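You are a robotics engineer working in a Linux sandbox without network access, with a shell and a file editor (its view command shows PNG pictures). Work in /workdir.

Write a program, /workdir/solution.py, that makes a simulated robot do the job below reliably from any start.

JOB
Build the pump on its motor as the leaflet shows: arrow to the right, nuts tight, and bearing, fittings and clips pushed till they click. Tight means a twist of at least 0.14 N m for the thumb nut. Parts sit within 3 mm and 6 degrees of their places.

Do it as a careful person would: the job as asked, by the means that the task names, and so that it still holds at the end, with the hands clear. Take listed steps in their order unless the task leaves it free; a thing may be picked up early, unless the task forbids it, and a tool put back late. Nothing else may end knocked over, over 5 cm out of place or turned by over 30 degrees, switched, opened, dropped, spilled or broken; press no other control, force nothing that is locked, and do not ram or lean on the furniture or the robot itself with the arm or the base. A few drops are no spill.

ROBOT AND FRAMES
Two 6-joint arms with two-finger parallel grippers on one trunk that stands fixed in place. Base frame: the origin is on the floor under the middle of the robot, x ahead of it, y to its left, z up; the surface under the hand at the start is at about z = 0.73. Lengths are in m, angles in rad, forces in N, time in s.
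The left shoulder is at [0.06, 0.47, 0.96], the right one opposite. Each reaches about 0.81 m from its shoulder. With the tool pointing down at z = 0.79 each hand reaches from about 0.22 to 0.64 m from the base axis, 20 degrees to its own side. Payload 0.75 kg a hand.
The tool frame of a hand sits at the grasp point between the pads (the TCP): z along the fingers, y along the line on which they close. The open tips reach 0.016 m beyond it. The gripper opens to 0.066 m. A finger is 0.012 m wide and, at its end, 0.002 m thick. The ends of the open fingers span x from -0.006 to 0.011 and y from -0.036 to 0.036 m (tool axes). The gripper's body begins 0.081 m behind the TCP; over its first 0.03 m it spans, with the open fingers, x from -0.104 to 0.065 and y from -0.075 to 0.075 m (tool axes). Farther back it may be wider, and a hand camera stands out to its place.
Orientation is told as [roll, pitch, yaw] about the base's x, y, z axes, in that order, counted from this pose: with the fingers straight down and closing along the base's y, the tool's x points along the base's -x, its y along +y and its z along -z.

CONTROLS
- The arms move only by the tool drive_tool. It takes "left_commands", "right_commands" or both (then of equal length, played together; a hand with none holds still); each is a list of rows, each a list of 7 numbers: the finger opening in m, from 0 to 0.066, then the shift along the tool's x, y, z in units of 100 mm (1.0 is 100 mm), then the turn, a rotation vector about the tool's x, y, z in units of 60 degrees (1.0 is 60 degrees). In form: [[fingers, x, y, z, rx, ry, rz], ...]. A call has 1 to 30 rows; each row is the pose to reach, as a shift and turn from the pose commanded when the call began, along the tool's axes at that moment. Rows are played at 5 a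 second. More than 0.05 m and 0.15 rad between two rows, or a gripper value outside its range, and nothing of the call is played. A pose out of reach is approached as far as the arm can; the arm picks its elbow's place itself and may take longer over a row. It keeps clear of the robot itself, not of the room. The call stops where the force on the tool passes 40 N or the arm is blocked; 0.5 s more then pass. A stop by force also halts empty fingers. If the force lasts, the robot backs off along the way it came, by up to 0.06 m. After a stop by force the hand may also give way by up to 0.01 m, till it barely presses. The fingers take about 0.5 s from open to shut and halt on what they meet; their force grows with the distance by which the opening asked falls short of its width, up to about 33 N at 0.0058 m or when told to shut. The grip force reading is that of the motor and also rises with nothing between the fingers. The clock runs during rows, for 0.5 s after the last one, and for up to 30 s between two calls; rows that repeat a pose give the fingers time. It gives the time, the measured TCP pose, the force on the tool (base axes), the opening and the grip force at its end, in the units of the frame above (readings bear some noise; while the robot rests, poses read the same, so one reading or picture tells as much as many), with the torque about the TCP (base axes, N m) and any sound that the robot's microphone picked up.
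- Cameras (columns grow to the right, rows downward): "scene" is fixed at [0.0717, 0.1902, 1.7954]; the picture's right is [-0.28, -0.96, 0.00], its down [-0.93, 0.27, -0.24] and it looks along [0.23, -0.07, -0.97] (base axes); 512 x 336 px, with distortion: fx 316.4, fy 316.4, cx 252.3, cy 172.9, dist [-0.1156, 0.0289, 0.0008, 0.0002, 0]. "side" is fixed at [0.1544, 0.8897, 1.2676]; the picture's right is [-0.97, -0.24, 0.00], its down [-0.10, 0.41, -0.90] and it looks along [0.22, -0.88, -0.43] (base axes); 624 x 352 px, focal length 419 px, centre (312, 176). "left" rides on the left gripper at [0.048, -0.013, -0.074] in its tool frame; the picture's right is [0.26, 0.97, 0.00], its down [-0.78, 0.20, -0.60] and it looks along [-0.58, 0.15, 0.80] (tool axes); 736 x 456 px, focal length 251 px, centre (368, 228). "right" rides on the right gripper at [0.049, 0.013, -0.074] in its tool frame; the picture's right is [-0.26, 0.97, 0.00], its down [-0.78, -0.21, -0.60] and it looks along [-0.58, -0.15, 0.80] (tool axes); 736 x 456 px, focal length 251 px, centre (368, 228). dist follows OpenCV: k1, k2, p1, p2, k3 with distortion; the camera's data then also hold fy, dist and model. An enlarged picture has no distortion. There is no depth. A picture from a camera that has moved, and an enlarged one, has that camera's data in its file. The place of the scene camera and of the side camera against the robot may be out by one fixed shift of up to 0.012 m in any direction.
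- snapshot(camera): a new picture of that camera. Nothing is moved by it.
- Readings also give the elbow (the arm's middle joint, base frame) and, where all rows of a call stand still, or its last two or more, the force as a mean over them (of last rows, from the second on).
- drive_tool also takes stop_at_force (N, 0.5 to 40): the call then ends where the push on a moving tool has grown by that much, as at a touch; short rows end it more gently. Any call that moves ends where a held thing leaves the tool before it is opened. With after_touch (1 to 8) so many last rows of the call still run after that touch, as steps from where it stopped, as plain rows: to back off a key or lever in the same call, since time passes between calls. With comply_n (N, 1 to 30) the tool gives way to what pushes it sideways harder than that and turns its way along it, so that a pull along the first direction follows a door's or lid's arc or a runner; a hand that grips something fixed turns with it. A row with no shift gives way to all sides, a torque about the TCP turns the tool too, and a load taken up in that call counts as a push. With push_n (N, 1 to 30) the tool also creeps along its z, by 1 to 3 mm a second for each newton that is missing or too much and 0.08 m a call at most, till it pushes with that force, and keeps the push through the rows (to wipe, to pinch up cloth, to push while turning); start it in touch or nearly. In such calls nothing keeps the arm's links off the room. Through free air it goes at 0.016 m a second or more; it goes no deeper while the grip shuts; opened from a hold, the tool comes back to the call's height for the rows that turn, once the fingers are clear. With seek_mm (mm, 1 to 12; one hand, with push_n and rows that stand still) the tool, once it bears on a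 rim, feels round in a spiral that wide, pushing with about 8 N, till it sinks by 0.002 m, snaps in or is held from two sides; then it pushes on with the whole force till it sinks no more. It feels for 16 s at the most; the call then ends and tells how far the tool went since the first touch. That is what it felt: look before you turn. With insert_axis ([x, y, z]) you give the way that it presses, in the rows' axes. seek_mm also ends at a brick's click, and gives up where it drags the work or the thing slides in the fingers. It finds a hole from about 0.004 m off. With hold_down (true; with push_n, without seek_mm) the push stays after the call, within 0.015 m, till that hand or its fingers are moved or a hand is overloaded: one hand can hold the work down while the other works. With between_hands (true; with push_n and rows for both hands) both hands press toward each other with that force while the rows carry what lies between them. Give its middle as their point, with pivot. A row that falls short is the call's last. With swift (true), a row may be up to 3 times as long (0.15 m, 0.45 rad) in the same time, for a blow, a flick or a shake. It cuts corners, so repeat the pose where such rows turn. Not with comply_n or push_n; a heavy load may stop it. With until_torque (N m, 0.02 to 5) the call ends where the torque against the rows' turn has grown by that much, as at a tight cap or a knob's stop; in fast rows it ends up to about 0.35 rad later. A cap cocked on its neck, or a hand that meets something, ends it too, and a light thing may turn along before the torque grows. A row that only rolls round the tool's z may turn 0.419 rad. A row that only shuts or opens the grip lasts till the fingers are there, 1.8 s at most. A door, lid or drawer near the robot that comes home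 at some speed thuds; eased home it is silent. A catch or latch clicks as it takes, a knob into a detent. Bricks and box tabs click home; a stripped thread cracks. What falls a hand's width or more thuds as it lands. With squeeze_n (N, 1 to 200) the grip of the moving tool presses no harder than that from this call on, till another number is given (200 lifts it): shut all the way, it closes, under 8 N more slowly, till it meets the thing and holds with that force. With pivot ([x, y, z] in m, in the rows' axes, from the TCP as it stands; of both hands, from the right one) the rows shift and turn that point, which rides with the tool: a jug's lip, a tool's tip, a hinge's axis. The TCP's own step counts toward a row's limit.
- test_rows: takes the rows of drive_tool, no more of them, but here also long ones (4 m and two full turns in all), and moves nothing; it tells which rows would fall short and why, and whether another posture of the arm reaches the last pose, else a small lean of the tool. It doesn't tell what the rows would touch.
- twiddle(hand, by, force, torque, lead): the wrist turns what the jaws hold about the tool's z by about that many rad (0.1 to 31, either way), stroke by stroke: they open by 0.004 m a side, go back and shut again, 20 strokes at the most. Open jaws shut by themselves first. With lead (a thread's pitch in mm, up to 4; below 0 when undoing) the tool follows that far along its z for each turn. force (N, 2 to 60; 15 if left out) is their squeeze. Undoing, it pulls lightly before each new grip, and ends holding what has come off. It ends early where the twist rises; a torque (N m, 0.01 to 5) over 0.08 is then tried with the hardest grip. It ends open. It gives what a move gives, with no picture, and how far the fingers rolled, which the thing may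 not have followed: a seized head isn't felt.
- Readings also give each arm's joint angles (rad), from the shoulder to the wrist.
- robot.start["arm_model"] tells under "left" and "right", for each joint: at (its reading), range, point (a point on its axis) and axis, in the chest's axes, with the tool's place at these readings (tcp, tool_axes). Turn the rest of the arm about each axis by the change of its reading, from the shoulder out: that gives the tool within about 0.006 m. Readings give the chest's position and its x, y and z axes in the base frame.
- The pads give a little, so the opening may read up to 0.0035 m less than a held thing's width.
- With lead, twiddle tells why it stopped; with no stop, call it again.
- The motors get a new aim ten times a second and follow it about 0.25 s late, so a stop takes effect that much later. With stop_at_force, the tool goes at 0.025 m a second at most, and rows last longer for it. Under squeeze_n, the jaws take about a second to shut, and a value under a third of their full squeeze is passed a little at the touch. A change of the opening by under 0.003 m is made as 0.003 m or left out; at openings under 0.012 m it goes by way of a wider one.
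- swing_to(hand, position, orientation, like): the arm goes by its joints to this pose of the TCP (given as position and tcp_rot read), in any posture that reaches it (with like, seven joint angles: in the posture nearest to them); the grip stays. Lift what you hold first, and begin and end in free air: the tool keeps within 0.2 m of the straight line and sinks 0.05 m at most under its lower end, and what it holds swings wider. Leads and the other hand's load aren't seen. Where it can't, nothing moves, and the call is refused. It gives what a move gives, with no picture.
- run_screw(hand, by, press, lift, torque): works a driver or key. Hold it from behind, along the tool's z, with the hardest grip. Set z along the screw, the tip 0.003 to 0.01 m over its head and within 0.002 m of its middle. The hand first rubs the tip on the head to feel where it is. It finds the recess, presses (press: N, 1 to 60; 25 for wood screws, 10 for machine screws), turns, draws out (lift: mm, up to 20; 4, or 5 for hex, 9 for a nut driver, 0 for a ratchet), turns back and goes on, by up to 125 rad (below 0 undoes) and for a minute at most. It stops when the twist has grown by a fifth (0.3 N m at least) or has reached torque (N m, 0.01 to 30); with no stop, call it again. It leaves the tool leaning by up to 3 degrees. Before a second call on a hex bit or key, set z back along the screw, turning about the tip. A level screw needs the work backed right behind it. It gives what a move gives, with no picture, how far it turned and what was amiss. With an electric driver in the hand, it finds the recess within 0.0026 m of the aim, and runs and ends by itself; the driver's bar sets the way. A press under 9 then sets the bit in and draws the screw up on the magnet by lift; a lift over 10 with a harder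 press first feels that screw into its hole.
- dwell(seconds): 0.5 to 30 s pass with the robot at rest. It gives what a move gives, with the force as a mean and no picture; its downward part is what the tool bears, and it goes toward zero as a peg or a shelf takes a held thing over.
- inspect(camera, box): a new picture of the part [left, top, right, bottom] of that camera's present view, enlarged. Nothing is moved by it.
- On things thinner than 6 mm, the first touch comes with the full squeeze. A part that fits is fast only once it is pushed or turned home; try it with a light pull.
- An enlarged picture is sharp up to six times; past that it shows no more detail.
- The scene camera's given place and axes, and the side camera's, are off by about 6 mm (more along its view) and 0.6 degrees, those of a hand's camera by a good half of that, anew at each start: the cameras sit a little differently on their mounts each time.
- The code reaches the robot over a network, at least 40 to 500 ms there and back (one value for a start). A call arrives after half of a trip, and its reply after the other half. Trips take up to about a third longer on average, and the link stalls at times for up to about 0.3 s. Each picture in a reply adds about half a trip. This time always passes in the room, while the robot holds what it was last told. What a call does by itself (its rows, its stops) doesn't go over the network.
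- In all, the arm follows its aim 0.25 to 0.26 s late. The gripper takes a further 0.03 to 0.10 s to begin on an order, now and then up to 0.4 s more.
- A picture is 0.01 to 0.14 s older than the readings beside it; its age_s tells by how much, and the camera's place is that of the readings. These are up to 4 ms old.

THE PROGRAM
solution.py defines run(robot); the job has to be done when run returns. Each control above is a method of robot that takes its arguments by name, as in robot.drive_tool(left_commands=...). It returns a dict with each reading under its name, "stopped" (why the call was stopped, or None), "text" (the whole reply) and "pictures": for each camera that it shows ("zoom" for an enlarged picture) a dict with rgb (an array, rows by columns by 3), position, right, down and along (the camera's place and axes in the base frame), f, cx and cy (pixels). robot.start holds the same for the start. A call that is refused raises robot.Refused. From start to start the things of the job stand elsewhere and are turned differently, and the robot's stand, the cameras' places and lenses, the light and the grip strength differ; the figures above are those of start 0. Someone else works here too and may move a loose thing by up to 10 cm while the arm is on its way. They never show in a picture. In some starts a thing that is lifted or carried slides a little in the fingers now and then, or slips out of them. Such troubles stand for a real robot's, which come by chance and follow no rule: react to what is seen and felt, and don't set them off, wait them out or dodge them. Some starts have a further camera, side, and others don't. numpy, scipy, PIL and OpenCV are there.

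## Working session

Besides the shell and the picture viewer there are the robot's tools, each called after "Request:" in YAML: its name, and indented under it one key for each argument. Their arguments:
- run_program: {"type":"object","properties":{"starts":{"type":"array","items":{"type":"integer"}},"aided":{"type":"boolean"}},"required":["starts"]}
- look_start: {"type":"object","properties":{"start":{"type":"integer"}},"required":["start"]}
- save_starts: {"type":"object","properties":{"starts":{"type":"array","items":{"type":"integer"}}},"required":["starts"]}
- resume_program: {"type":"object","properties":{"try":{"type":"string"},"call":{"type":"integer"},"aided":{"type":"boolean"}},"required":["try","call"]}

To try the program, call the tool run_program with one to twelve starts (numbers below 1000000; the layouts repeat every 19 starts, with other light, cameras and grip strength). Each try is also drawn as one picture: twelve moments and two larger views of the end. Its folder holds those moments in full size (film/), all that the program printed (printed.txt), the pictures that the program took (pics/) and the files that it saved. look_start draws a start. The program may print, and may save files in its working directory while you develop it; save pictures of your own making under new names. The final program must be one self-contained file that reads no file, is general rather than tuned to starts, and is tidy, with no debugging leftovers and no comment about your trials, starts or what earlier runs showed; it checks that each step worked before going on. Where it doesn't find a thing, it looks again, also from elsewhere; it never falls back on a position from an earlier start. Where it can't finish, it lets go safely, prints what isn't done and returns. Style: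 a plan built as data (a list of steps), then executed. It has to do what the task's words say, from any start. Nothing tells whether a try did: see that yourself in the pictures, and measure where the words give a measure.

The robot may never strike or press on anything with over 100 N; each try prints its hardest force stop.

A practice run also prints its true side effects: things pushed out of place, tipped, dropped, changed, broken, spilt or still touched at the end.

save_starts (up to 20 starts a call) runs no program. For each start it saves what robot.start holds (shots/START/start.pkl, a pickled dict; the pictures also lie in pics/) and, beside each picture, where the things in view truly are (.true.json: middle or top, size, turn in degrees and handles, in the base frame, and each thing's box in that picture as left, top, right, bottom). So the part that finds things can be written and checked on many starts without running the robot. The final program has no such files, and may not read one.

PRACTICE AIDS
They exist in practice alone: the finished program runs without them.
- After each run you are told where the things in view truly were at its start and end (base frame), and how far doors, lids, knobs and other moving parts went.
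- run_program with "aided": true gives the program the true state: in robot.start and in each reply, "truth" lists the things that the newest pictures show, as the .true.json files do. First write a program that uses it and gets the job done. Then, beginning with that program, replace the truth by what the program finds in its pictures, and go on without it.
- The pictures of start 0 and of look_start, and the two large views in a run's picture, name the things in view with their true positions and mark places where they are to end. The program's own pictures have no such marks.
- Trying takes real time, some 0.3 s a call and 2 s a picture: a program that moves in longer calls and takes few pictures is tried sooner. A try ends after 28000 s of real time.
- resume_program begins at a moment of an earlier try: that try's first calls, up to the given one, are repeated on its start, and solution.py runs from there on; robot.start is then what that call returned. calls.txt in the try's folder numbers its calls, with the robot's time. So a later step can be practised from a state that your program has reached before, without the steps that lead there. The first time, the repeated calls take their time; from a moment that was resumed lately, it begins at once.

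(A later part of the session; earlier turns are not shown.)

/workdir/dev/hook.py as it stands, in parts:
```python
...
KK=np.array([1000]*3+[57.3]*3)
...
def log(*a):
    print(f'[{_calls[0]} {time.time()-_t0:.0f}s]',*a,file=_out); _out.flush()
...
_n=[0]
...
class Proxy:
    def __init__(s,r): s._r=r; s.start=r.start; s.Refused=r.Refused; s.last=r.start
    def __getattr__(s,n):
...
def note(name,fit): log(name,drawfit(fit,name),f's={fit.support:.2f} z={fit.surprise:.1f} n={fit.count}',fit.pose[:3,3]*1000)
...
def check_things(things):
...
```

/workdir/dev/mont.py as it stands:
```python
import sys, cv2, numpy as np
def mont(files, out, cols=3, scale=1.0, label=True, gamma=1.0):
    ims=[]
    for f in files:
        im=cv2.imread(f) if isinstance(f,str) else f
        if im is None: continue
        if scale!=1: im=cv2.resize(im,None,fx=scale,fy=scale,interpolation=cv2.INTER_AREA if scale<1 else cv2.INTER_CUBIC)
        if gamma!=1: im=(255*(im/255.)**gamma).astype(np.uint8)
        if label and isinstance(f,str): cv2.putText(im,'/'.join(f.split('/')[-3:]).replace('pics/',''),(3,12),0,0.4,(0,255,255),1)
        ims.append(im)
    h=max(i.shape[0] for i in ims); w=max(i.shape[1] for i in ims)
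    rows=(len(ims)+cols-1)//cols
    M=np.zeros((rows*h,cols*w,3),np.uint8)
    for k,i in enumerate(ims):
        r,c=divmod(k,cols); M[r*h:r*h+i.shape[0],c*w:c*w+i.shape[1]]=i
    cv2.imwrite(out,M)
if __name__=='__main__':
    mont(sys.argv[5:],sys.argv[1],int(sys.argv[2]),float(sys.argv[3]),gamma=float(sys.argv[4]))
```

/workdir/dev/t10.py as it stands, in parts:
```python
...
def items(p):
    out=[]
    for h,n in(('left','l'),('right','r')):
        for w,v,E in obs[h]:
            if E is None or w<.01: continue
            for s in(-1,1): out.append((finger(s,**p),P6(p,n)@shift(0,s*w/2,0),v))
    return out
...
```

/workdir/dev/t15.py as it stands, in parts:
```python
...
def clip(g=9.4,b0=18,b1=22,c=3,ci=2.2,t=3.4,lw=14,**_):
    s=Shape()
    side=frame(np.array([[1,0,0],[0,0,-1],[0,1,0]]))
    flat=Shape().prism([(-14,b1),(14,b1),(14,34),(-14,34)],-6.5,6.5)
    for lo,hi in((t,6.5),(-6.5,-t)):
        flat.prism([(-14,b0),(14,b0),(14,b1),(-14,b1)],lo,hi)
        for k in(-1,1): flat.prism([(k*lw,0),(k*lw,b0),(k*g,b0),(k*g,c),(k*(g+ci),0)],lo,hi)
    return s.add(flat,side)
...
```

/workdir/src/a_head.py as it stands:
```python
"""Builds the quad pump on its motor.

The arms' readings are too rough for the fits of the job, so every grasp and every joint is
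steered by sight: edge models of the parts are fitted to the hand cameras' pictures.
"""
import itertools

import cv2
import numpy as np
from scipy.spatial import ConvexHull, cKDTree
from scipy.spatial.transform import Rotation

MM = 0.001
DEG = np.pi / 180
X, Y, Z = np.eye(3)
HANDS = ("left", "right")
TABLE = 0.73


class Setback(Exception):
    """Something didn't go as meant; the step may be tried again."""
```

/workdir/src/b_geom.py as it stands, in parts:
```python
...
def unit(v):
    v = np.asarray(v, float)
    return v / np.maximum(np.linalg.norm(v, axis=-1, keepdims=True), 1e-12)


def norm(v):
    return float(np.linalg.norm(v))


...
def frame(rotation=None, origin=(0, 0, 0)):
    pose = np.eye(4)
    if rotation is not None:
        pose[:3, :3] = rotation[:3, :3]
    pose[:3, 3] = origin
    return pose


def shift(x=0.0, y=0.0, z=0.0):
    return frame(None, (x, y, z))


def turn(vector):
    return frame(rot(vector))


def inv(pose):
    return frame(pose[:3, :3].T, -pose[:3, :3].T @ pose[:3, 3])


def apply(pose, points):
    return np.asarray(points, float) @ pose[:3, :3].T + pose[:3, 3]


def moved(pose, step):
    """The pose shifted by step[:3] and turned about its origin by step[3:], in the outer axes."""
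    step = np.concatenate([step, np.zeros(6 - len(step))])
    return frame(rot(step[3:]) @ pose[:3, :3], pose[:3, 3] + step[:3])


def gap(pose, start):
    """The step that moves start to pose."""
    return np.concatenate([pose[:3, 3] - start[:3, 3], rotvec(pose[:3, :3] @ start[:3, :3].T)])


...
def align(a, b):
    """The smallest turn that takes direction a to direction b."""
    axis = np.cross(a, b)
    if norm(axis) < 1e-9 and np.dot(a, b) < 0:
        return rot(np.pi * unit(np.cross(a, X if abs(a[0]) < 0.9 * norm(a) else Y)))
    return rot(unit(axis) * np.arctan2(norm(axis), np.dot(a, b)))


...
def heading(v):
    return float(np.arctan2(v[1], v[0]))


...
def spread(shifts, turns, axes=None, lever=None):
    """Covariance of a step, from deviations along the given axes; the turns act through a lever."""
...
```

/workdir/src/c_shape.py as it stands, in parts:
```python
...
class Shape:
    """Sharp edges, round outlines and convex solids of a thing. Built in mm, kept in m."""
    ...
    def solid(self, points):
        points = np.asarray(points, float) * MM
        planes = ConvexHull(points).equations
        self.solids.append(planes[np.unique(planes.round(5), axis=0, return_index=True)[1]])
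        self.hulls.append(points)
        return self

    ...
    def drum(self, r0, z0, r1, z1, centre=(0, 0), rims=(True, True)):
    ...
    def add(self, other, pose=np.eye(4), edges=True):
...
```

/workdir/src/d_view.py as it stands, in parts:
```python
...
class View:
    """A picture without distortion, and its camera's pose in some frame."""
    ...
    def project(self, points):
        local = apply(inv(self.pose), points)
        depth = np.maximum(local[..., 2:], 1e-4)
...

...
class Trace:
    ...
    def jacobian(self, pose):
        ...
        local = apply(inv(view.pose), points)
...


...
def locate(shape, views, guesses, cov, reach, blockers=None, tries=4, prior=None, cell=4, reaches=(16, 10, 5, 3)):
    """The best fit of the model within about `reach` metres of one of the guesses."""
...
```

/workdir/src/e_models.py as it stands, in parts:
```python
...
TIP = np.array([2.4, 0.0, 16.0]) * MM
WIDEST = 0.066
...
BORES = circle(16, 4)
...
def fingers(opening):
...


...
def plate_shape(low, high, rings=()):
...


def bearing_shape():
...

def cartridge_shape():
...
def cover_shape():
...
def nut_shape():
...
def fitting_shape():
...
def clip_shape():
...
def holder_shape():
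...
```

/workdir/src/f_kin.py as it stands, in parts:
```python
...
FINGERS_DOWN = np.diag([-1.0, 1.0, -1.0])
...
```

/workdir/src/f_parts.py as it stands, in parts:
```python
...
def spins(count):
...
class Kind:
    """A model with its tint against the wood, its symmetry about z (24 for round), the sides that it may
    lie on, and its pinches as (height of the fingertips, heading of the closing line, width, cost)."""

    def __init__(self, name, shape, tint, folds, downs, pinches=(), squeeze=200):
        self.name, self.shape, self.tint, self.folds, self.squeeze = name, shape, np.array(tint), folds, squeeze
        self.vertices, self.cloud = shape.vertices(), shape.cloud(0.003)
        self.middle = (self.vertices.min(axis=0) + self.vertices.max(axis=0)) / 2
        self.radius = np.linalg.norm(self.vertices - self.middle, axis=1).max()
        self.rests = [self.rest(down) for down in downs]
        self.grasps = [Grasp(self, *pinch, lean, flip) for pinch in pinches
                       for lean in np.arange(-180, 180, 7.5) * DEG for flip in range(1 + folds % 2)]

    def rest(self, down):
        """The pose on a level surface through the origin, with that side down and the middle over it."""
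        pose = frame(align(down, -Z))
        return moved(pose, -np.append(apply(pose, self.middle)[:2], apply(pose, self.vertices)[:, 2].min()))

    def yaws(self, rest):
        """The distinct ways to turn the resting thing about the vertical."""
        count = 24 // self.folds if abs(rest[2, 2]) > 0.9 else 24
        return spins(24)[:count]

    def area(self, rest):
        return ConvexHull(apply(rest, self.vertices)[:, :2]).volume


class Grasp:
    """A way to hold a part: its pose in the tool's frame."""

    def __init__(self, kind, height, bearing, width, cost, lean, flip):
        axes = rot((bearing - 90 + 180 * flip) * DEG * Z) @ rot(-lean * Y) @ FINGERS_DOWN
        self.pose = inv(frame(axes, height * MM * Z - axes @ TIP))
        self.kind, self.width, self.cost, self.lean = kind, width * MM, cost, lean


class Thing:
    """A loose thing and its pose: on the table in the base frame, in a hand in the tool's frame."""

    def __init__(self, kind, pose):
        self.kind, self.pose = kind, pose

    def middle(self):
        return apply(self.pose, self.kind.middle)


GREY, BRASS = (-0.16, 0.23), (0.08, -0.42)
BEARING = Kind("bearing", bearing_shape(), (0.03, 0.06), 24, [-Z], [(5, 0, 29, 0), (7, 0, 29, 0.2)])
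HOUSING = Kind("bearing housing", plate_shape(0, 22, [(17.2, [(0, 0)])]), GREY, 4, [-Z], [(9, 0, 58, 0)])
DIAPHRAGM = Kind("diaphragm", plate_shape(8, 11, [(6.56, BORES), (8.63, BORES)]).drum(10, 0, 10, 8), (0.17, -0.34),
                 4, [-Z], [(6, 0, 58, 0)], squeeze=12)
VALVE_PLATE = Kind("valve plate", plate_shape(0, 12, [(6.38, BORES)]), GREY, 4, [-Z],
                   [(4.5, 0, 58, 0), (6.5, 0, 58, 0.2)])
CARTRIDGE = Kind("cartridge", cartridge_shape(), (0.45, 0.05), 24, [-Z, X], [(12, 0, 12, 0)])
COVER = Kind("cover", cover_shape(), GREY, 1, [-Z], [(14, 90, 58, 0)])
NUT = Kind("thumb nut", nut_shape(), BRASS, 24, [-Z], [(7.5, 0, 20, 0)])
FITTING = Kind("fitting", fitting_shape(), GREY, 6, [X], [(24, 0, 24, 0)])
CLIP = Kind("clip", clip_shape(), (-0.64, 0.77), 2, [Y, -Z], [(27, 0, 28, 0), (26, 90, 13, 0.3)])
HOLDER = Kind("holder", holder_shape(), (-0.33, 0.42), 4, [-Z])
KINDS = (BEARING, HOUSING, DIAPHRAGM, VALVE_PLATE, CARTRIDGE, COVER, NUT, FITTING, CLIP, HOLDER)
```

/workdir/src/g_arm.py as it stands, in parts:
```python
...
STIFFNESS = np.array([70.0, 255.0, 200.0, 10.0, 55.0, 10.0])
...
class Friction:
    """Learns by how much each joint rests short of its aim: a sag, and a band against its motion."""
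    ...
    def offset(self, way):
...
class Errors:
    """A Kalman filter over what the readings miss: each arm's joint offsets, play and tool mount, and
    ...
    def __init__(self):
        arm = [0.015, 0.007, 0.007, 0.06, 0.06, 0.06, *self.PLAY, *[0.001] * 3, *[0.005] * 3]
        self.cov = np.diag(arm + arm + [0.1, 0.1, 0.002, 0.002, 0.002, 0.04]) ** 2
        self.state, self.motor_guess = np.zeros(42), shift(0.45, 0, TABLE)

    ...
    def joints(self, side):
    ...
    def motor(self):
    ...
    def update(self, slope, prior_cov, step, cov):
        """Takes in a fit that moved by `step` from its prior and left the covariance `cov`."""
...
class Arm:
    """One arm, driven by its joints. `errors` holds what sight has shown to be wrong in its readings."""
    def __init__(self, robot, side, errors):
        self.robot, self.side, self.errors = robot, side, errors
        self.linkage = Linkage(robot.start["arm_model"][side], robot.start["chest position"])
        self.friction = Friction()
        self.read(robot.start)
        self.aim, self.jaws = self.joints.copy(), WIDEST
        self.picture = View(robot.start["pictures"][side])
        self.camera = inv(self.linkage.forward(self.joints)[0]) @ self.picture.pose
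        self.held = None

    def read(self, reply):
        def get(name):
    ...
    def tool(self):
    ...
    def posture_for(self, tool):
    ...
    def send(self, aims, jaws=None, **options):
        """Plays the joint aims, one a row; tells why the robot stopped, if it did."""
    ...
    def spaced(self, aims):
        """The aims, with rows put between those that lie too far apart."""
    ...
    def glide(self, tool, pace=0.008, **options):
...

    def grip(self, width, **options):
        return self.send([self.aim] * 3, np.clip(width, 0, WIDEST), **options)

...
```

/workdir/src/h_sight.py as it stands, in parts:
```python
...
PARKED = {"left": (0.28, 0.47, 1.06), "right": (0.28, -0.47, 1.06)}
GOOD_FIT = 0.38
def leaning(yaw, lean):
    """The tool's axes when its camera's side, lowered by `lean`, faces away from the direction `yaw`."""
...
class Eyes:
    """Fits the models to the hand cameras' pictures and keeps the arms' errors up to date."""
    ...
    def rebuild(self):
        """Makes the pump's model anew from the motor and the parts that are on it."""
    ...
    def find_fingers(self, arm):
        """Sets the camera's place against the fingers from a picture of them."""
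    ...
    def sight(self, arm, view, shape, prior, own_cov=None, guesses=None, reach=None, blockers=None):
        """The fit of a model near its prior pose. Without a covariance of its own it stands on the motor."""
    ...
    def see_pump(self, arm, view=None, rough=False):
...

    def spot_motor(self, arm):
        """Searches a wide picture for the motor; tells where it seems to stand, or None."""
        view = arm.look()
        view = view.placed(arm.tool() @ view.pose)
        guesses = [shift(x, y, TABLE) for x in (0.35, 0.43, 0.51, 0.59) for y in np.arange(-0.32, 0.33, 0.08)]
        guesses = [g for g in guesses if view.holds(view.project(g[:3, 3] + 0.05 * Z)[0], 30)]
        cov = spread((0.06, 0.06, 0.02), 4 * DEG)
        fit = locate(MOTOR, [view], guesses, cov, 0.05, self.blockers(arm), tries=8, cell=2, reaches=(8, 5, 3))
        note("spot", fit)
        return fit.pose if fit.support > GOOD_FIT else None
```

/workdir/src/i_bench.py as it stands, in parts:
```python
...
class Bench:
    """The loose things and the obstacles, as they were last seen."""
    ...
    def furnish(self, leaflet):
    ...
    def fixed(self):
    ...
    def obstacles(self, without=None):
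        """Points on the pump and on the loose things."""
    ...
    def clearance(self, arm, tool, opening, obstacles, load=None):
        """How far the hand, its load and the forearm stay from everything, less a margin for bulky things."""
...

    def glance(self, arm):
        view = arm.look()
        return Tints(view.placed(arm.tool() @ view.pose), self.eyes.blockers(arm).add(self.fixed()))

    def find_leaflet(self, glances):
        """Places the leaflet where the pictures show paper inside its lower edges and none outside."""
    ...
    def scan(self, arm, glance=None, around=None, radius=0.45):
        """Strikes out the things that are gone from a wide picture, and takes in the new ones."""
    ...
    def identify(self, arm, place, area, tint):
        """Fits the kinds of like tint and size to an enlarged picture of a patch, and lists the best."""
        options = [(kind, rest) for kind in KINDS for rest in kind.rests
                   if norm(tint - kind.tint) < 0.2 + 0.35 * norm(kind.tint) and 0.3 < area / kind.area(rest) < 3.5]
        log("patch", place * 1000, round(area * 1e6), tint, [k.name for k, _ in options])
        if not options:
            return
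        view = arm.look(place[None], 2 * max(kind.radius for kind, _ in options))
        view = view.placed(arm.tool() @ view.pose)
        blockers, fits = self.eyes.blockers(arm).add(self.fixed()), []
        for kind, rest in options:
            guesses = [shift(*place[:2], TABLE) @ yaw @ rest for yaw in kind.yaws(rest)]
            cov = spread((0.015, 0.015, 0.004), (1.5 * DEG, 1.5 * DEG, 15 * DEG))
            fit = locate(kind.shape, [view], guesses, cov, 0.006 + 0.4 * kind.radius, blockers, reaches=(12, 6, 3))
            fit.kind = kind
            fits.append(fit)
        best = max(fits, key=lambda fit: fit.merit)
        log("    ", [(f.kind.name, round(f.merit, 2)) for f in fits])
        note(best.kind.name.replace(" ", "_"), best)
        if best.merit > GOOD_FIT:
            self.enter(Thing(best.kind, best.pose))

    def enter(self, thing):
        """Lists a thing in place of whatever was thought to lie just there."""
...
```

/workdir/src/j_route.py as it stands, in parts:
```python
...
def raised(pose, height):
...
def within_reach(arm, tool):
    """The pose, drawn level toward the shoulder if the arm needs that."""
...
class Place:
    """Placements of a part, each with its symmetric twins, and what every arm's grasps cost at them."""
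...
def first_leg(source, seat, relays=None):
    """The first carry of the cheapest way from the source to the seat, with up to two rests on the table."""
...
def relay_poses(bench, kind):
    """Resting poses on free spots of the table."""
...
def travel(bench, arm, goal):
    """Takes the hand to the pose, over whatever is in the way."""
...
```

```bash
cd /workdir && python3 - <<'EOF'
p='src/a_head.py'; s=open(p).read()
s=s.replace("TABLE = 0.73\n","TABLE = 0.73\nMOTOR_FOOT = TABLE + 0.002\n")
open(p,'w').write(s)
p='src/g_arm.py'; s=open(p).read()
s=s.replace("shift(0.45, 0, TABLE)","shift(0.45, 0, MOTOR_FOOT)").replace("[0.1, 0.1, 0.002, 0.002, 0.002, 0.04]","[0.1, 0.1, 0.001, 0.002, 0.002, 0.04]")
s=s.replace('''    def grip(self, width, **options):''','''    def press(self, tool, forces, **options):
        """Aims at the pose, each joint led on by as much as the forces, one a row, would bend it back."""
        posture = self.posture_for(tool)
        if np.isnan(posture).any():
            raise Setback("out of reach")
        rest = posture - self.errors.joints(self.side) + self.friction.offset(0)
        lever = self.linkage.jacobian(posture)[:3].T / STIFFNESS[:, None]
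        return self.send(self.spaced([rest + lever @ force for force in forces]), **options)

    def grip(self, width, **options):''')
open(p,'w').write(s)
p='src/f_parts.py'; s=open(p).read()
s=s.replace("its pinches as (height of the fingertips, heading of the closing line, width, cost)","its pinches as (point between the fingertips, heading of the closing line, width, cost)")
s=s.replace("def __init__(self, kind, height, bearing, width, cost, lean, flip):","def __init__(self, kind, point, bearing, width, cost, lean, flip):")
s=s.replace("height * MM * Z - axes @ TIP","np.multiply(point, MM) - axes @ TIP")
s=s.replace("self.kind, self.width, self.cost, self.lean = kind, width * MM, cost, lean","self.width, self.cost, self.lean = width * MM, cost, lean")
s=s.replace("def __init__(self, kind, point,","def __init__(self, point,").replace("Grasp(self, *pinch","Grasp(*pinch")
i=s.index('GREY, BRASS')
s=s[:i]+'''GREY, BRASS = (-0.16, 0.23), (0.08, -0.42)
BEARING = Kind("bearing", bearing_shape(), (0.03, 0.06), 24, [-Z], [(5 * Z, 0, 29, 0), (7 * Z, 0, 29, 0.2)])
HOUSING = Kind("bearing housing", plate_shape(0, 22, [(17.2, [(0, 0)])]), GREY, 4, [-Z], [(9 * Z, 0, 58, 0)])
DIAPHRAGM = Kind("diaphragm", plate_shape(8, 11, [(6.56, BORES), (8.63, BORES)]).drum(10, 0, 10, 8), (0.17, -0.34),
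                 4, [-Z], [(6 * Z, 0, 58, 0)], squeeze=12)
VALVE_PLATE = Kind("valve plate", plate_shape(0, 12, [(6.38, BORES)]), GREY, 4, [-Z],
                   [(4.5 * Z, 0, 58, 0), (6.5 * Z, 0, 58, 0.2)])
CARTRIDGE = Kind("cartridge", cartridge_shape(), (0.45, 0.05), 24, [-Z, X], [(12 * Z, 0, 12, 0)])
COVER = Kind("cover", cover_shape(), GREY, 1, [-Z],
             [(14 * Z, 90, 58, 0), ((0, 17, 20), 0, 58, 3), ((0, -17, 20), 0, 58, 3)])
NUT = Kind("thumb nut", nut_shape(), BRASS, 24, [-Z], [(7.5 * Z, 0, 20, 0)])
FITTING = Kind("fitting", fitting_shape(), GREY, 6, [X], [(24 * Z, 0, 24, 0)])
CLIP = Kind("clip", clip_shape(), (-0.64, 0.77), 2, [Y, -Z], [(27 * Z, 0, 28, 0), (26 * Z, 90, 13, 0.3)])
HOLDER = Kind("holder", holder_shape(), (-0.33, 0.42), 4, [-Z])
KINDS = (BEARING, HOUSING, DIAPHRAGM, VALVE_PLATE, CARTRIDGE, COVER, NUT, FITTING, CLIP, HOLDER)
'''
s=s.replace('''    def area(self, rest):''','''    def settled(self, pose, ground):
        """The resting pose nearest to this one, on a surface of that height."""
        rest = max(self.rests, key=lambda rest: self.likeness(rest, pose))
        twin = max(spins(self.folds), key=lambda twin: (rest @ twin)[2, :3] @ pose[2, :3])
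        level = frame(align(pose[:3, :3] @ (rest @ twin)[2, :3], Z) @ pose[:3, :3])
        return moved(level, np.append((apply(pose, self.middle) - apply(level, self.middle))[:2], ground + rest[2, 3]))

    def likeness(self, rest, pose):
        return ((rest @ spins(self.folds))[:, 2, :3] @ pose[2, :3]).max()

    def area(self, rest):''')
open(p,'w').write(s)
p='src/h_sight.py'; s=open(p).read()
s=s.replace("shift(x, y, TABLE) for x in (0.35","shift(x, y, MOTOR_FOOT) for x in (0.35")
s=s.replace('''    def spot_motor(''','''    def see_load(self, arm, view=None):
        """Finds how the held part sits in the fingers."""
        held = arm.held
        if arm.opening < held.width - 0.006:
            raise Setback(f"the {held.kind.name} isn't in the fingers")
        view = view or arm.look(apply(arm.tool() @ held.pose, held.kind.vertices), 0.006)
        for looseness, swings in ((1, [0]), (3, [0, -12, 12, -25, 25, -40, 40])):
            guesses = [shift(*TIP) @ turn(swing * DEG * Y) @ shift(*-TIP) @ held.pose for swing in swings]
            cov = spread(looseness * np.array([0.001, 0.0005, 0.001]), looseness * DEG * np.array([1.2, 3.0, 1.2]),
                         lever=held.pose[:3, 3] - TIP)
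            fit = locate(held.kind.shape, [view], guesses, cov, 0.003 * looseness, fingers(arm.opening))
            note("load", fit)
            if fit.support > GOOD_FIT:
                held.pose = fit.pose
                return fit
        raise Setback(f"the {held.kind.name} can't be made out in the fingers")

    def spot_motor(''')
open(p,'w').write(s)
p='src/i_bench.py'; s=open(p).read()
s=s.replace('''    def glance(self, arm):''','''    def ground(self, point):
        """The height of what a thing at that place rests on."""
        if np.all(np.abs(apply(inv(self.eyes.errors.motor()), point)[:2]) < (0.055, 0.062)):
            return MOTOR_FOOT + 0.008
        holders = [t for t in self.things if t.kind is HOLDER and norm((t.middle() - point)[:2]) > 0.015]
        return TABLE + 0.006 * any(np.abs(apply(inv(t.pose), point)[:2]).max() < 0.052 for t in holders)

    def see(self, arm, thing, doubt=0.004):
        """Looks closely at a loose thing and corrects its pose."""
        kind = thing.kind
        view = arm.look(apply(thing.pose, kind.vertices), 0.004 + 2 * doubt)
        prior = kind.settled(thing.pose, self.ground(thing.middle()))
        blockers = self.eyes.blockers(arm).add(self.fixed())
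        for height, tilt in ((0.0005, 0.3 * DEG), (0.005, 8 * DEG)):
            cov = spread((doubt, doubt, height), (tilt, tilt, 5 * DEG), lever=prior[:3, 3] - thing.middle())
            fit = self.eyes.sight(arm, view, kind.shape, prior, cov, blockers=blockers)
            if fit.good:
                thing.pose = fit.seen
                return self.enter(thing)
        self.things = [other for other in self.things if other is not thing]
        raise Setback(f"the {kind.name} isn't where it was")

    def glance(self, arm):''')
s=s.replace("shift(*place[:2], TABLE) @ yaw @ rest","shift(*place[:2], self.ground(place)) @ yaw @ rest")
open(p,'w').write(s)
EOF
cat > src/k_work.py <<'EOF'
# ---------------------------------------------------------------- looking round, picking up and putting down

PICK_PLAY, RELEASE_PLAY = 0.010, 0.005
HOVER = 0.06
MOTOR_LOOKS = [(0, 0.45, 0.3), (0.6, 0.4, 0.24), (-0.6, 0.4, 0.24), (0, 0.75, 0.23), (1.2, 0.2, 0.24), (0, 0.45, 0.22)]
TABLE_LOOKS = [(0.42, 0.1, 0.3), (0.3, 0.12, 0), (0.3, 0.42, 0), (0.42, 0.42, 0.3)]


class Workshop:
    """The two arms, their eyes and the table, with the moves that all steps share."""

    def __init__(self, robot):
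        self.robot, self.errors = robot, Errors()
        self.arms = [Arm(robot, side, self.errors) for side in HANDS]
        self.eyes = Eyes(self.errors)
        self.bench = Bench(self.eyes)
        self.chance = np.random.default_rng(0)

    def park(self, arm):
        if norm(arm.tool()[:3, 3] - PARKED[arm.side]) > 0.04:
            travel(self.bench, arm, frame(FINGERS_DOWN, PARKED[arm.side]))

    def go(self, arm, tool):
        self.park(self.arms[arm is self.arms[0]])
        travel(self.bench, arm, within_reach(arm, tool))

    def look_at(self, arm, point, yaw=0.0, lean=0.45, distance=0.22):
        """Brings the hand's camera to bear on the point, turned by `yaw` from the way the shoulder sees it."""
        axes = leaning(heading(point - arm.linkage.shoulder) + yaw * arm.outward, lean)
        ray = axes @ arm.camera[:3, :3] @ unit([0, -0.42, 1])
        self.go(arm, frame(axes, point - ray * distance - axes @ arm.camera[:3, 3]))

    def calibrate(self):
        """Finds the fingers, the motor and the leaflet, and with them the errors of both arms."""
        for arm in self.arms:
            self.park(arm)
            self.eyes.find_fingers(arm)
            arm.grip(WIDEST)
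        for arm, y in itertools.product(self.arms, (0.05, 0.16, -0.04)):
            self.go(arm, frame(FINGERS_DOWN, (0.37, y * arm.outward, 1.06)))
            found = self.eyes.spot_motor(arm)
            if found is not None:
                break
        else:
            raise Setback("the motor can't be found")
        self.errors.motor_guess = shift(*found[:2, 3], MOTOR_FOOT)
        glances = []
        for arm in self.arms:
            good = 0
            for look in MOTOR_LOOKS * 2:
                if good < len(MOTOR_LOOKS):
                    self.look_at(arm, apply(self.errors.motor(), 0.08 * Z), *look)
                    good += self.eyes.see_pump(arm, rough=good < 2).good
            if good < 3:
                raise Setback(f"the {arm.side} camera can't make out the motor")
            for y in (-0.05, 0.15):
                self.go(arm, frame(leaning(-0.26 * arm.outward, 0.7), (0.44, found[1, 3] + y * arm.outward, 1.04)))
                glances.append(self.bench.glance(arm))
        self.bench.find_leaflet(glances)

    def survey(self, wanted=None):
        """Looks over the table, from other places each time, or just till it finds a thing of the wanted kind."""
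        for arm in sorted(self.arms, key=lambda arm: abs(arm.tool()[1, 3])):
            for x, y, lean in TABLE_LOOKS:
                stray = self.chance.uniform(-1, 1, 3) * (0.06, 0.1, 0.5) * (wanted is not None)
                self.go(arm, frame(leaning(stray[2] - 0.26 * arm.outward, lean),
                                   (x + stray[0], y * arm.outward + stray[1], 1.04)))
                self.bench.scan(arm)
                if any(thing.kind is wanted for thing in self.bench.things):
                    return

    def choose(self, kind, seats, lift):
        """The next carry for a part of this kind on its way to one of the seats."""
        for _ in range(3):
            things = [thing for thing in self.bench.things if thing.kind is kind]
            if things:
                break
            self.survey(kind)
        else:
            raise Setback(f"no {kind.name} can be found")
        poses = [kind.settled(thing.pose, self.bench.ground(thing.middle())) for thing in things]
        source = Place(self.bench, self.arms, kind, poses, HOVER * Z, PICK_PLAY, things)
        seat = Place(self.bench, self.arms, kind, seats, lift, RELEASE_PLAY)
        leg = first_leg(source, seat)
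        if leg is None or leg.cost > RELAY_COST:
            relays = Place(self.bench, self.arms, kind, relay_poses(self.bench, kind), HOVER * Z, PICK_PLAY)
            leg = first_leg(source, seat, relays)
        if leg is None:
            raise Setback(f"there is no way to take the {kind.name}")
        leg.final = leg.target is seat
        log("LEG", kind.name, leg.arm.side, round(leg.grasp.lean / DEG), leg.final, round(leg.cost, 2),
            leg.thing.middle() * 1000, leg.pose[:3, 3] * 1000)
        return leg

    def pick(self, leg):
        arm, thing, kind = leg.arm, leg.thing, leg.thing.kind
        arm.grip(leg.grasp.width + PICK_PLAY)
        self.go(arm, raised(leg.pick, HOVER))
        self.bench.scan(arm, around=thing.middle(), radius=0.15)
        if thing not in self.bench.things:
            raise Setback(f"the {kind.name} has been moved")
        hold = inv(kind.settled(thing.pose, self.bench.ground(thing.middle()))) @ leg.pick
        self.bench.see(arm, thing)
        if self.bench.clearance(arm, thing.pose @ hold, arm.opening, self.bench.obstacles(thing)) < -0.002:
            raise Setback(f"something is in the way of the {kind.name}")
        for height in (0.025, 0, 0, 0):
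            arm.glide(raised(thing.pose @ hold, height))
            self.bench.see(arm, thing, 0.002)
            miss = apply(inv(arm.tool()) @ thing.pose @ hold, TIP) - TIP
            log("   miss", miss * 1000)
            if np.all(np.abs(miss) < (0.0015, 0.002, 0.0012)):
                break
        if np.any(np.abs(miss) > 0.004):
            raise Setback(f"the fingers don't get round the {kind.name}")
        pose = inv(arm.tool()) @ thing.pose
        arm.grip(0, squeeze_n=kind.squeeze)
        log("   grip", arm.opening, arm.reply[arm.side + "_finger_force"])
        self.bench.things.remove(thing)
        arm.held = Thing(kind, shift(y=-miss[1]) @ pose, leg.grasp.width)
        arm.glide(raised(arm.tool(), 0.04))
        self.eyes.see_load(arm)
        log("   held", gap(arm.held.pose, pose) * KK, gap(arm.held.pose, leg.grasp.pose) * KK)

    def let_go(self, arm, play=RELEASE_PLAY):
        arm.grip(arm.held.width + play, squeeze_n=200)
        held, arm.held = arm.held, None
        return Thing(held.kind, arm.tool() @ held.pose)

    def put_down(self, arm, pose):
        self.go(arm, raised(pose @ inv(arm.held.pose), 0.03))
        self.eyes.see_load(arm)
        arm.glide(raised(pose @ inv(arm.held.pose), -0.0005), 0.005, free=False)
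        self.bench.enter(self.let_go(arm, PICK_PLAY))
        arm.glide(raised(arm.tool(), HOVER))

    def fetch(self, kind, seats, lift):
        """Gets a part into a hand in a grasp that suits a seat; gives the hand and the seat's pose to use."""
        for _ in range(4):
            leg = self.choose(kind, seats, lift)
            self.pick(leg)
            if leg.final:
                return leg.arm, leg.pose
            self.put_down(leg.arm, leg.pose)
        raise Setback(f"the {kind.name} doesn't come to hand the right way")
EOF
python3 - <<'EOF'
p='/workdir/src/f_parts.py'; s=open(p).read()
s=s.replace('''    def __init__(self, kind, pose):
        self.kind, self.pose = kind, pose
''','''    def __init__(self, kind, pose, width=None):
        self.kind, self.pose, self.width = kind, pose, width
''').replace('''"""A loose thing and its pose: on the table in the base frame, in a hand in the tool's frame."""''','''"""A thing and its pose: in the base frame on the table, in the motor's frame on the pump, and in the
    tool's frame, with its width between the fingers, in a hand."""''')
open(p,'w').write(s)
p='/workdir/src/g_arm.py'; s=open(p).read()
s=s.replace('''        self.friction = Friction()
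''','''        self.outward, self.friction = np.sign(self.linkage.shoulder[1]), Friction()
''')
open(p,'w').write(s)
EOF
cat >> dev/hook.py <<'EOF'
KN={k.name:k for k in KINDS}
def save(w,tag,extra=None):
    T=lambda t:t and (t.kind.name,t.pose,t.width)
    d=dict(start=w.robot.first,calls=_calls[0],E=w.errors.__dict__,things=[T(t) for t in w.bench.things],built={k:T(t) for k,t in w.eyes.built.items()},
           leaflet=w.bench.furniture.hulls[1:],arms=[dict(fr=a.friction.__dict__,aim=a.aim,jaws=a.jaws,camera=a.camera,held=T(a.held)) for a in w.arms],extra=extra)
    pickle.dump(d,open(f'state_{tag}.pkl','wb')); log('SAVED',tag,'call',_calls[0],'clock',w.robot.last.get('clock'))
def restore(robot,path):
    d=pickle.load(open(path,'rb')); now=robot.start; robot.start=robot.first=d['start']; w=Workshop(robot); _calls[0]=d['calls']
    T=lambda t:t and Thing(KN[t[0]],t[1],t[2])
    w.errors.__dict__.update(d['E']); w.bench.things=[T(t) for t in d['things']]; w.eyes.built={k:T(t) for k,t in d['built'].items()}; w.eyes.rebuild()
    if d['leaflet']: w.bench.furnish(Shape().solid(d['leaflet'][0]/MM))
    for a,x in zip(w.arms,d['arms']):
        a.friction.__dict__.update(x['fr']); a.aim,a.jaws,a.camera,a.held=x['aim'],x['jaws'],x['camera'],T(x['held'])
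        if 'left_opening' in now: a.read(now)
    if 'left_opening' not in now:
        r=robot.dwell(seconds=.5); [a.read(r) for a in w.arms]
    return w,d['extra']
def zoom(w,name,cam='side',point=None,r=.06):
    p=w.robot.first['pictures'].get(cam)
    if p is None: return
    v=View(p); px,d=v.project(apply(w.errors.motor(),.12*Z) if point is None else point); h=max(r*v.f/d,v.size[1]/12); hw=h*v.size[0]/v.size[1]
    px=np.clip(px,(hw,h),v.size-(hw,h)); z=w.robot.inspect(camera=cam,box=[int(x) for x in(px[0]-hw,px[1]-h,px[0]+hw,px[1]+h)])['pictures']['zoom']
    _n[0]+=1; cv2.imwrite(f'fits/{_n[0]:04d}_{cam}_{name}.jpg',(255*(np.asarray(z['rgb'])[:,:,::-1]/255.)**.7).astype(np.uint8)); log('zoom',_n[0],name)
os.makedirs('fits',exist_ok=True)
EOF
sed -i "s/def __init__(s,r): s._r=r; s.start=r.start;/def __init__(s,r): s._r=r; s.start=s.first=r.start;/" dev/hook.py
cat > dev/x_pick.py <<'EOF'
def run(robot):
    w=Workshop(Proxy(robot)); w.calibrate(); save(w,'cal'); w.survey(); check_things(w.bench.things); log(w.errors.motor()[:3,3]); save(w,'survey')
    arm,pose=w.fetch(BEARING,[w.errors.motor()@shift(z=.09)],.085*Z); save(w,'bearing_held',(arm.side,pose))
EOF
dev/build.sh hook.py x_pick.py
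```

```text
1586 solution.py
```

Request:
run_program:
  starts: [0]

```text
start 0: the program ran to its end; ended at 209 s after 111 calls; force stops 0; side effects: quad cam is still touched; picture: runs/015_start0/film.png
truly, at the start (base frame, m): bearing housing middle [0.259, 0.318, 0.741], turned -129.0 degrees; pump diaphragm middle [0.614, 0.382, 0.735], turned 68.0 degrees; valve plate middle [0.376, 0.145, 0.736], turned -18.0 degrees; valve cartridge middle [0.248, 0.166, 0.739], turned -177.0 degrees; valve cartridge middle [0.295, 0.192, 0.739], turned 119.0 degrees; valve cartridge middle [0.541, 0.153, 0.739], turned 93.0 degrees; valve cartridge middle [0.386, -0.007, 0.736], turned -105.0 degrees; pump cover middle [0.27, -0.081, 0.745], turned -123.0 degrees; drive bearing middle [0.349, -0.015, 0.737], turned 174.0 degrees; thumb nut middle [0.363, -0.102, 0.737], turned 104.0 degrees; thumb nut middle [0.344, -0.186, 0.737], turned 27.0 degrees; thumb nut middle [0.477, -0.168, 0.737], turned -171.0 degrees; thumb nut middle [0.41, -0.11, 0.737], turned 145.0 degrees; port fitting middle [0.505, 0.257, 0.742], turned 76.0 degrees; port clip middle [0.561, -0.21, 0.737], turned 168.0 degrees; port fitting middle [0.311, -0.244, 0.742], turned 54.0 degrees
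truly, at the end (base frame, m): bearing housing middle [0.259, 0.318, 0.741], turned -129.0 degrees; pump diaphragm middle [0.614, 0.382, 0.735], turned 68.0 degrees; valve plate middle [0.376, 0.145, 0.736], turned -18.0 degrees; valve cartridge middle [0.248, 0.166, 0.739], turned -177.0 degrees; valve cartridge middle [0.295, 0.192, 0.739], turned 119.0 degrees; valve cartridge middle [0.541, 0.153, 0.739], turned 93.0 degrees; valve cartridge middle [0.386, -0.007, 0.736], turned -105.0 degrees; pump cover middle [0.27, -0.081, 0.745], turned -123.0 degrees; drive bearing middle [0.348, -0.018, 0.769], turned 174.0 degrees; thumb nut middle [0.363, -0.102, 0.737], turned 104.0 degrees; thumb nut middle [0.344, -0.186, 0.737], turned 27.0 degrees; thumb nut middle [0.477, -0.168, 0.737], turned -171.0 degrees; thumb nut middle [0.41, -0.11, 0.737], turned 145.0 degrees; port fitting middle [0.505, 0.257, 0.742], turned 76.0 degrees; port clip middle [0.561, -0.21, 0.737], turned 168.0 degrees; port fitting middle [0.311, -0.244, 0.742], turned 54.0 degrees
solution.py:1254: RuntimeWarning: invalid value encountered in arcsin
  + (np.arcsin(-tools[:, 2, 0]) - 0.35) ** 2 + tools[:, 2, 1] ** 2)
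```

```bash
cd /workdir && cat runs/015*/out.txt | cut -c1-150; tail -3 runs/015*/calls.txt | cut -c1-200
```

```text
[4 5s] fingers 1 s=0.76 z=1.2 n=244 [-1.34  0.63 -2.75]
[9 12s] fingers 2 s=0.65 z=1.2 n=279 [0.37 0.04 1.2 ]
[12 16s] spot 3 s=0.71 z=1.2 n=191 [452.46 -12.35 732.07]
[14 20s] sight 4 s=0.74 z=1.1 n=686 [452.28  -9.05 735.83]
[16 23s] sight 5 s=0.80 z=0.7 n=693 [463.95   5.3  733.06]
[18 26s] sight 6 s=0.77 z=1.7 n=743 [463.84   7.52 730.42]
[20 29s] sight 7 s=0.76 z=1.4 n=823 [462.86   7.8  732.05]
[22 33s] sight 8 s=0.77 z=0.8 n=709 [462.52   4.74 732.91]
[24 37s] sight 9 s=0.73 z=0.5 n=824 [462.33   5.79 732.2 ]
[31 48s] sight 10 s=0.70 z=1.8 n=684 [456.71   4.89 732.92]
[33 51s] sight 11 s=0.76 z=1.0 n=705 [458.19   2.03 733.48]
[35 56s] sight 12 s=0.77 z=1.0 n=745 [457.42   0.25 732.66]
[37 59s] sight 13 s=0.75 z=0.7 n=837 [458.08   0.41 732.72]
[39 63s] sight 14 s=0.70 z=1.2 n=745 [458.38   0.4  733.88]
[41 67s] sight 15 s=0.72 z=0.6 n=828 [457.79   1.25 733.02]
[45 74s] leaflet [641.43 105.56 -19.5 ] 173.22899085097015
[45 74s] SAVED cal call 45 clock None
[47 77s] scan 16 [ 4.46  0.21 -0.33]
[47 77s] patch [431.15 270.79 738.  ] 1807 [-0.25  0.32] ['bearing housing', 'valve plate', 'cover', 'fitting']
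[48 79s]      [('bearing housing', 0.14), ('valve plate', 0.15), ('cover', 0.12), ('fitting', 0.12)]
[48 79s] valve_plate 17 s=0.17 z=2.3 n=192 [411.12 245.55 728.17]
[48 79s] patch [ 555.52 -209.37  738.  ] 1628 [-0.41  0.59] ['clip']
[49 80s]      [('clip', 0.79)]
[49 80s] clip 18 s=0.80 z=1.1 n=192 [ 576.25 -214.59  735.21]
[49 80s] patch [589.95 -28.45 738.  ] 1603 [-0.13  0.21] ['bearing', 'bearing housing', 'valve plate', 'cover', 'fitting']
[50 82s]      [('bearing', 0.29), ('bearing housing', 0.43), ('valve plate', 0.56), ('cover', 0.24), ('fitting', 0.23)]
[50 82s] valve_plate 19 s=0.58 z=2.2 n=105 [614.83 -48.37 731.39]
[50 82s] patch [503.15 261.93 738.  ] 1348 [-0.16  0.23] ['bearing housing', 'valve plate', 'cover', 'fitting']
[51 84s]      [('bearing housing', 0.11), ('valve plate', 0.12), ('cover', 0.15), ('fitting', 0.71)]
[51 84s] fitting 20 s=0.72 z=1.3 n=266 [493.62 227.48 745.36]
[51 84s] patch [ 458.86 -250.19  738.  ] 1443 [-0.48  0.64] ['clip']
[52 85s]      [('clip', 0.65)]
[52 85s] clip 21 s=0.66 z=1.2 n=364 [ 441.7  -243.46  734.04]
[52 85s] patch [545.17 -28.22 738.  ] 543 [ 0.26 -0.05] ['cartridge']
[53 86s]      [('cartridge', 0.16)]
[53 86s] cartridge 22 s=0.16 z=1.0 n=58 [550.93 -22.35 736.17]
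[53 86s] patch [ 475.4  -167.85  738.  ] 368 [ 0.09 -0.44] ['thumb nut']
[54 87s]      [('thumb nut', 0.75)]
[54 87s] thumb_nut 23 s=0.75 z=0.5 n=91 [ 474.15 -168.15  729.35]
[54 87s] patch [539.39 155.54 738.  ] 334 [ 0.48 -0.02] ['cartridge', 'cartridge']
[55 88s]      [('cartridge', 0.75), ('cartridge', 0.42)]
[55 88s] cartridge 24 s=0.75 z=0.8 n=66 [537.83 152.85 728.78]
[55 88s] patch [ 733.35 -156.6   738.  ] 75 [-0.09  0.14] []
[57 91s] scan 25 [ 4.51  0.21 -0.32]
[57 91s] patch [266.81 -77.78 738.  ] 5152 [-0.16  0.27] ['bearing housing', 'valve plate', 'cover', 'holder']
[58 93s]      [('bearing housing', 0.59), ('valve plate', 0.47), ('cover', 0.78), ('holder', 0.2)]
[58 93s] cover 26 s=0.78 z=0.4 n=307 [267.62 -80.62 731.03]
[58 93s] patch [269.22 322.52 738.  ] 1737 [-0.16  0.26] ['bearing housing', 'valve plate', 'cover', 'fitting']
[59 94s]      [('bearing housing', 0.88), ('valve plate', 0.44), ('cover', 0.39), ('fitting', 0.25)]
[59 94s] bearing_housing 27 s=0.88 z=1.1 n=231 [255.96 319.31 730.03]
[59 94s] patch [ 309.76 -244.09  738.  ] 1313 [-0.17  0.23] ['bearing housing', 'valve plate', 'cover', 'fitting']
[60 96s]      [('bearing housing', 0.13), ('valve plate', 0.1), ('cover', 0.09), ('fitting', 0.56)]
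[60 96s] fitting 28 s=0.56 z=0.9 n=216 [ 324.16 -222.3   744.01]
[60 96s] patch [585.2  -36.31 738.  ] 1550 [-0.12  0.19] ['bearing', 'bearing housing', 'valve plate', 'cover', 'fitting']
[61 97s]      [('bearing', 0.28), ('bearing housing', 0.26), ('valve plate', 0.58), ('cover', 0.22), ('fitting', 0.27)]
[61 97s] valve_plate 29 s=0.60 z=2.3 n=87 [612.98 -54.63 732.26]
[61 97s] patch [347.36 -13.18 738.  ] 767 [ 0.08 -0.15] ['bearing', 'thumb nut']
[62 99s]      [('bearing', 0.88), ('thumb nut', 0.48)]
[62 99s] bearing 30 s=0.88 z=0.9 n=257 [345.68 -15.7  730.1 ]
[62 99s] patch [350.09 136.39 738.  ] 886 [-0.15  0.22] ['fitting']
[63 100s]      [('fitting', 0.2)]
[63 100s] fitting 31 s=0.20 z=0.8 n=306 [345.99 107.69 742.78]
[63 100s] patch [627.56  78.68 738.  ] 703 [-0.12  0.2 ] ['bearing', 'fitting']
[64 101s]      [('bearing', 0.2), ('fitting', 0.21)]
[64 101s] fitting 32 s=0.22 z=1.4 n=75 [648.46  90.17 742.4 ]
[64 101s] patch [545.65 -29.29 738.  ] 591 [ 0.17 -0.04] ['bearing', 'cartridge']
[65 102s]      [('bearing', 0.13), ('cartridge', 0.23)]
[65 102s] cartridge 33 s=0.23 z=1.2 n=46 [536.68 -34.59 735.09]
[65 102s] patch [ 408.76 -110.12  738.  ] 371 [ 0.08 -0.43] ['thumb nut']
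[66 103s]      [('thumb nut', 0.73)]
[66 103s] thumb_nut 34 s=0.73 z=0.5 n=73 [ 407.46 -110.53  729.39]
[66 103s] patch [ 341.83 -185.94  738.  ] 364 [ 0.08 -0.41] ['thumb nut']
[67 104s]      [('thumb nut', 0.74)]
[67 104s] thumb_nut 35 s=0.74 z=0.5 n=85 [ 341.24 -186.23  729.43]
[67 104s] patch [ 361.82 -101.54  738.  ] 361 [ 0.08 -0.38] ['thumb nut']
[68 105s]      [('thumb nut', 0.73)]
[68 105s] thumb_nut 36 s=0.73 z=0.5 n=75 [ 360.53 -102.    729.96]
[68 105s] patch [292.93 194.57 738.  ] 298 [0.48 0.  ] ['cartridge', 'cartridge']
[69 106s]      [('cartridge', 0.74), ('cartridge', 0.44)]
[69 106s] cartridge 37 s=0.75 z=0.6 n=88 [292.04 190.79 730.06]
[69 106s] patch [244.74 168.09 738.  ] 259 [0.43 0.04] ['cartridge', 'cartridge']
[70 107s]      [('cartridge', 0.71), ('cartridge', 0.46)]
[70 107s] cartridge 38 s=0.71 z=0.4 n=97 [244.2  164.35 730.58]
[70 107s] patch [ 536.53 -203.96  738.  ] 224 [-0.17  0.38] []
[70 107s] patch [ 691.18 -142.71  738.  ] 94 [-0.09  0.13] []
[70 107s] patch [ 670.5 -135.   738. ] 45 [-0.1   0.11] []
[72 111s] scan 39 [ 4.56  0.21 -0.32]
[72 111s] patch [222.84 -82.74 738.  ] 97 [-0.03  0.09] []
[74 114s] scan 40 [ 4.54  0.21 -0.33]
[74 114s] patch [ 468.51 -229.93  738.  ] 232 [-0.24  0.47] ['clip']
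[75 115s]      [('clip', 0.3)]
[75 115s] clip 41 s=0.31 z=1.6 n=195 [ 454.88 -236.98  730.83]
[75 115s] patch [ 571.23 -188.25  738.  ] 165 [-0.15  0.37] []
[75 115s] patch [ 573.71 -212.76  738.  ] 130 [-0.18  0.4 ] []
[75 115s] patch [570. -90. 738.] 43 [-0.12  0.18] []
[78 120s] scan 42 [ 4.56  0.2  -0.34]
[78 120s] patch [614.31 383.96 738.  ] 4314 [ 0.17 -0.34] ['diaphragm']
[79 122s]      [('diaphragm', 0.9)]
[79 122s] diaphragm 43 s=0.90 z=0.6 n=486 [611.97 382.08 731.05]
[79 122s] patch [429.66 270.87 738.  ] 2430 [-0.26  0.32] ['bearing housing', 'valve plate', 'cover', 'fitting']
[80 123s]      [('bearing housing', 0.17), ('valve plate', 0.3), ('cover', 0.12), ('fitting', 0.15)]
[80 123s] valve_plate 44 s=0.32 z=2.1 n=219 [410.69 248.   728.19]
[80 123s] patch [ 546.84 -195.71  738.  ] 603 [-0.21  0.39] ['fitting']
[81 124s]      [('fitting', 0.23)]
[81 124s] fitting 45 s=0.23 z=0.9 n=254 [ 556.66 -223.24  741.23]
[81 124s] patch [571.29 -79.35 738.  ] 181 [-0.13  0.2 ] []
[81 124s] patch [ 457.04 -229.29  738.  ] 169 [-0.3   0.49] ['clip']
[82 125s]      [('clip', 0.26)]
[82 125s] clip 46 s=0.27 z=0.9 n=307 [ 455.78 -227.67  726.63]
[82 125s] patch [558.09 -35.96 738.  ] 150 [ 0.33 -0.07] ['cartridge', 'cartridge']
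[83 126s]      [('cartridge', 0.26), ('cartridge', 0.35)]
[83 126s] cartridge 47 s=0.35 z=0.9 n=29 [559.49 -38.49 736.09]
[85 129s] scan 48 [ 4.55  0.2  -0.33]
[85 129s] patch [386.73 270.99 738.  ] 11801 [-0.26  0.31] ['cover', 'holder']
[86 130s]      [('cover', 0.2), ('holder', 0.71)]
[86 130s] holder 49 s=0.72 z=0.8 n=318 [389.5  274.18 726.96]
[86 130s] patch [374.26 146.59 738.  ] 3906 [-0.15  0.22] ['bearing housing', 'valve plate', 'cover', 'fitting', 'holder']
[87 132s]      [('bearing housing', 0.56), ('valve plate', 0.89), ('cover', 0.5), ('fitting', 0.23), ('holder', 0.17)]
[87 132s] valve_plate 50 s=0.89 z=0.8 n=188 [374.16 146.58 729.61]
[87 132s] patch [378.32  -4.13 738.  ] 189 [0.58 0.03] ['cartridge', 'cartridge']
[88 133s]      [('cartridge', 0.31), ('cartridge', 0.61)]
[88 133s] cartridge 51 s=0.61 z=1.3 n=59 [375.12  -4.3  734.33]
[88 133s] patch [582.19 -37.06 738.  ] 51 [-0.1   0.17] []
[90 137s] scan 52 [ 4.57  0.2  -0.34]
[90 137s] patch [369.74 279.54 738.  ] 9477 [-0.27  0.32] ['bearing housing', 'valve plate', 'cover', 'holder']
[91 138s]      [('bearing housing', 0.24), ('valve plate', 0.31), ('cover', 0.24), ('holder', 0.73)]
[91 138s] holder 53 s=0.74 z=1.5 n=219 [388.1  270.19 733.43]
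[93 141s] scan 54 [ 4.52  0.2  -0.34]
[93 141s] patch [697.84 273.8  738.  ] 453 [-0.12  0.18] ['bearing', 'fitting']
[94 142s]      [('bearing', 0.3), ('fitting', 0.3)]
[94 143s] fitting 55 s=0.31 z=1.8 n=78 [727.99 303.88 744.93]
[94 143s] patch [495.   67.5 738. ] 63 [-0.08  0.13] []
[94 143s] patch [585.59 708.   738.  ] 66 [-0.06  0.06] []
[94 143s] ok  bearing housing bearing housing [-3.03  1.28  0.03] 0 0
[94 143s] ok  pump diaphragm diaphragm [-2.03  0.08  1.55] 0 0
[94 143s] ok  valve plate valve plate [-1.89  1.46 -0.39] 0 1
[94 143s] ok  valve cartridge cartridge [-3.8  -1.59  0.43] 0 0
[94 143s] ok  valve cartridge cartridge [-2.95 -1.08 -0.09] 0 1
[94 143s] ok  valve cartridge cartridge [-3.22 -0.13 -1.37] 0 0
[94 143s] ok  valve cartridge cartridge [-2.31  0.47 -1.53] 90 89
[94 143s] ok  pump cover cover [-2.46  0.36  1.03] 0 0
[94 143s] ok  drive bearing bearing [-3.22 -0.61  0.1 ] 0 1
[94 143s] ok  thumb nut thumb nut [-2.4   0.04 -0.04] 0 1
[94 143s] ok  thumb nut thumb nut [-2.82 -0.2  -0.57] 0 0
[94 143s] ok  thumb nut thumb nut [-2.92 -0.13 -0.65] 0 1
[94 143s] ok  thumb nut thumb nut [-2.56 -0.5  -0.61] 0 0
[94 143s] ok  port fitting fitting [-4.72 -3.36  2.77] 90 91
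[94 143s] ok  port clip clip [-1.33 -0.84 -2.22] 90 91
[94 143s] ok  port fitting fitting [-2.91  0.01  2.21] 90 90
[94 143s] EXTRA clip [ 457.1  -250.65  733.63]
[94 143s] EXTRA valve plate [612.98 -54.68 738.26]
[94 143s] EXTRA holder [388.12 270.19 738.43]
[94 143s] [0.46 0.   0.73]
[94 143s] SAVED survey call 94 clock None
[94 144s] LEG bearing right 38 True 2.06 [345.78 -15.61 737.1 ] [457.52   0.57 822.28]
[98 151s] scan 56 [ 4.48  0.21 -0.33]
[98 151s] patch [396.59  29.95 738.  ] 330 [-0.12  0.19] ['bearing']
[99 152s]      [('bearing', 0.08)]
[99 152s] bearing 57 s=0.09 z=1.4 n=403 [396.36  14.49 733.23]
[99 152s] patch [396.32 -37.1  738.  ] 192 [-0.11  0.17] []
[99 152s] patch [397.84 -98.01 738.  ] 80 [ 0.17 -0.57] []
[99 152s] patch [352.92 -88.78 738.  ] 55 [ 0.17 -0.57] []
[100 153s] sight 58 s=0.73 z=2.4 n=436 [345.11 -14.91 730.98]
[102 155s] sight 59 s=0.72 z=0.8 n=440 [345.7  -15.45 730.48]
[102 155s]    miss [18.4  -1.58 21.93]
[104 157s] sight 60 s=0.69 z=1.4 n=425 [345.42 -15.8  729.29]
[104 157s]    miss [ 2.42  0.19 -0.3 ]
[106 160s] sight 61 s=0.66 z=1.5 n=422 [345.51 -15.98 729.53]
[106 160s]    miss [-0.47  0.97 -1.6 ]
[108 163s] sight 62 s=0.67 z=1.7 n=417 [346.38 -16.24 729.95]
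[108 163s]    miss [-1.84 -0.29  2.02]
[109 164s]    grip 0.0273 33.3
[111 168s] load 63 s=0.70 z=1.0 n=377 [ 3.19 -0.34 22.65]
[111 168s]    held [-0.41 -0.04  0.65  0.2   0.13 -0.05] [-2.25 -0.34  2.68 31.76 -0.13 40.92]
[111 168s] SAVED bearing_held call 111 clock None
109 205.0 s drive_tool
110 207.9 s drive_tool
111 208.3 s inspect
```

```bash
cd /workdir/runs/015_start0/fits && python3 ../../../dev/mont.py ../../../dev/m.png 3 0.62 1 0016* 0025* 0042* 0018* 0021* 0019* 0061* 0063* 0051*
```

```text
(no output)
```

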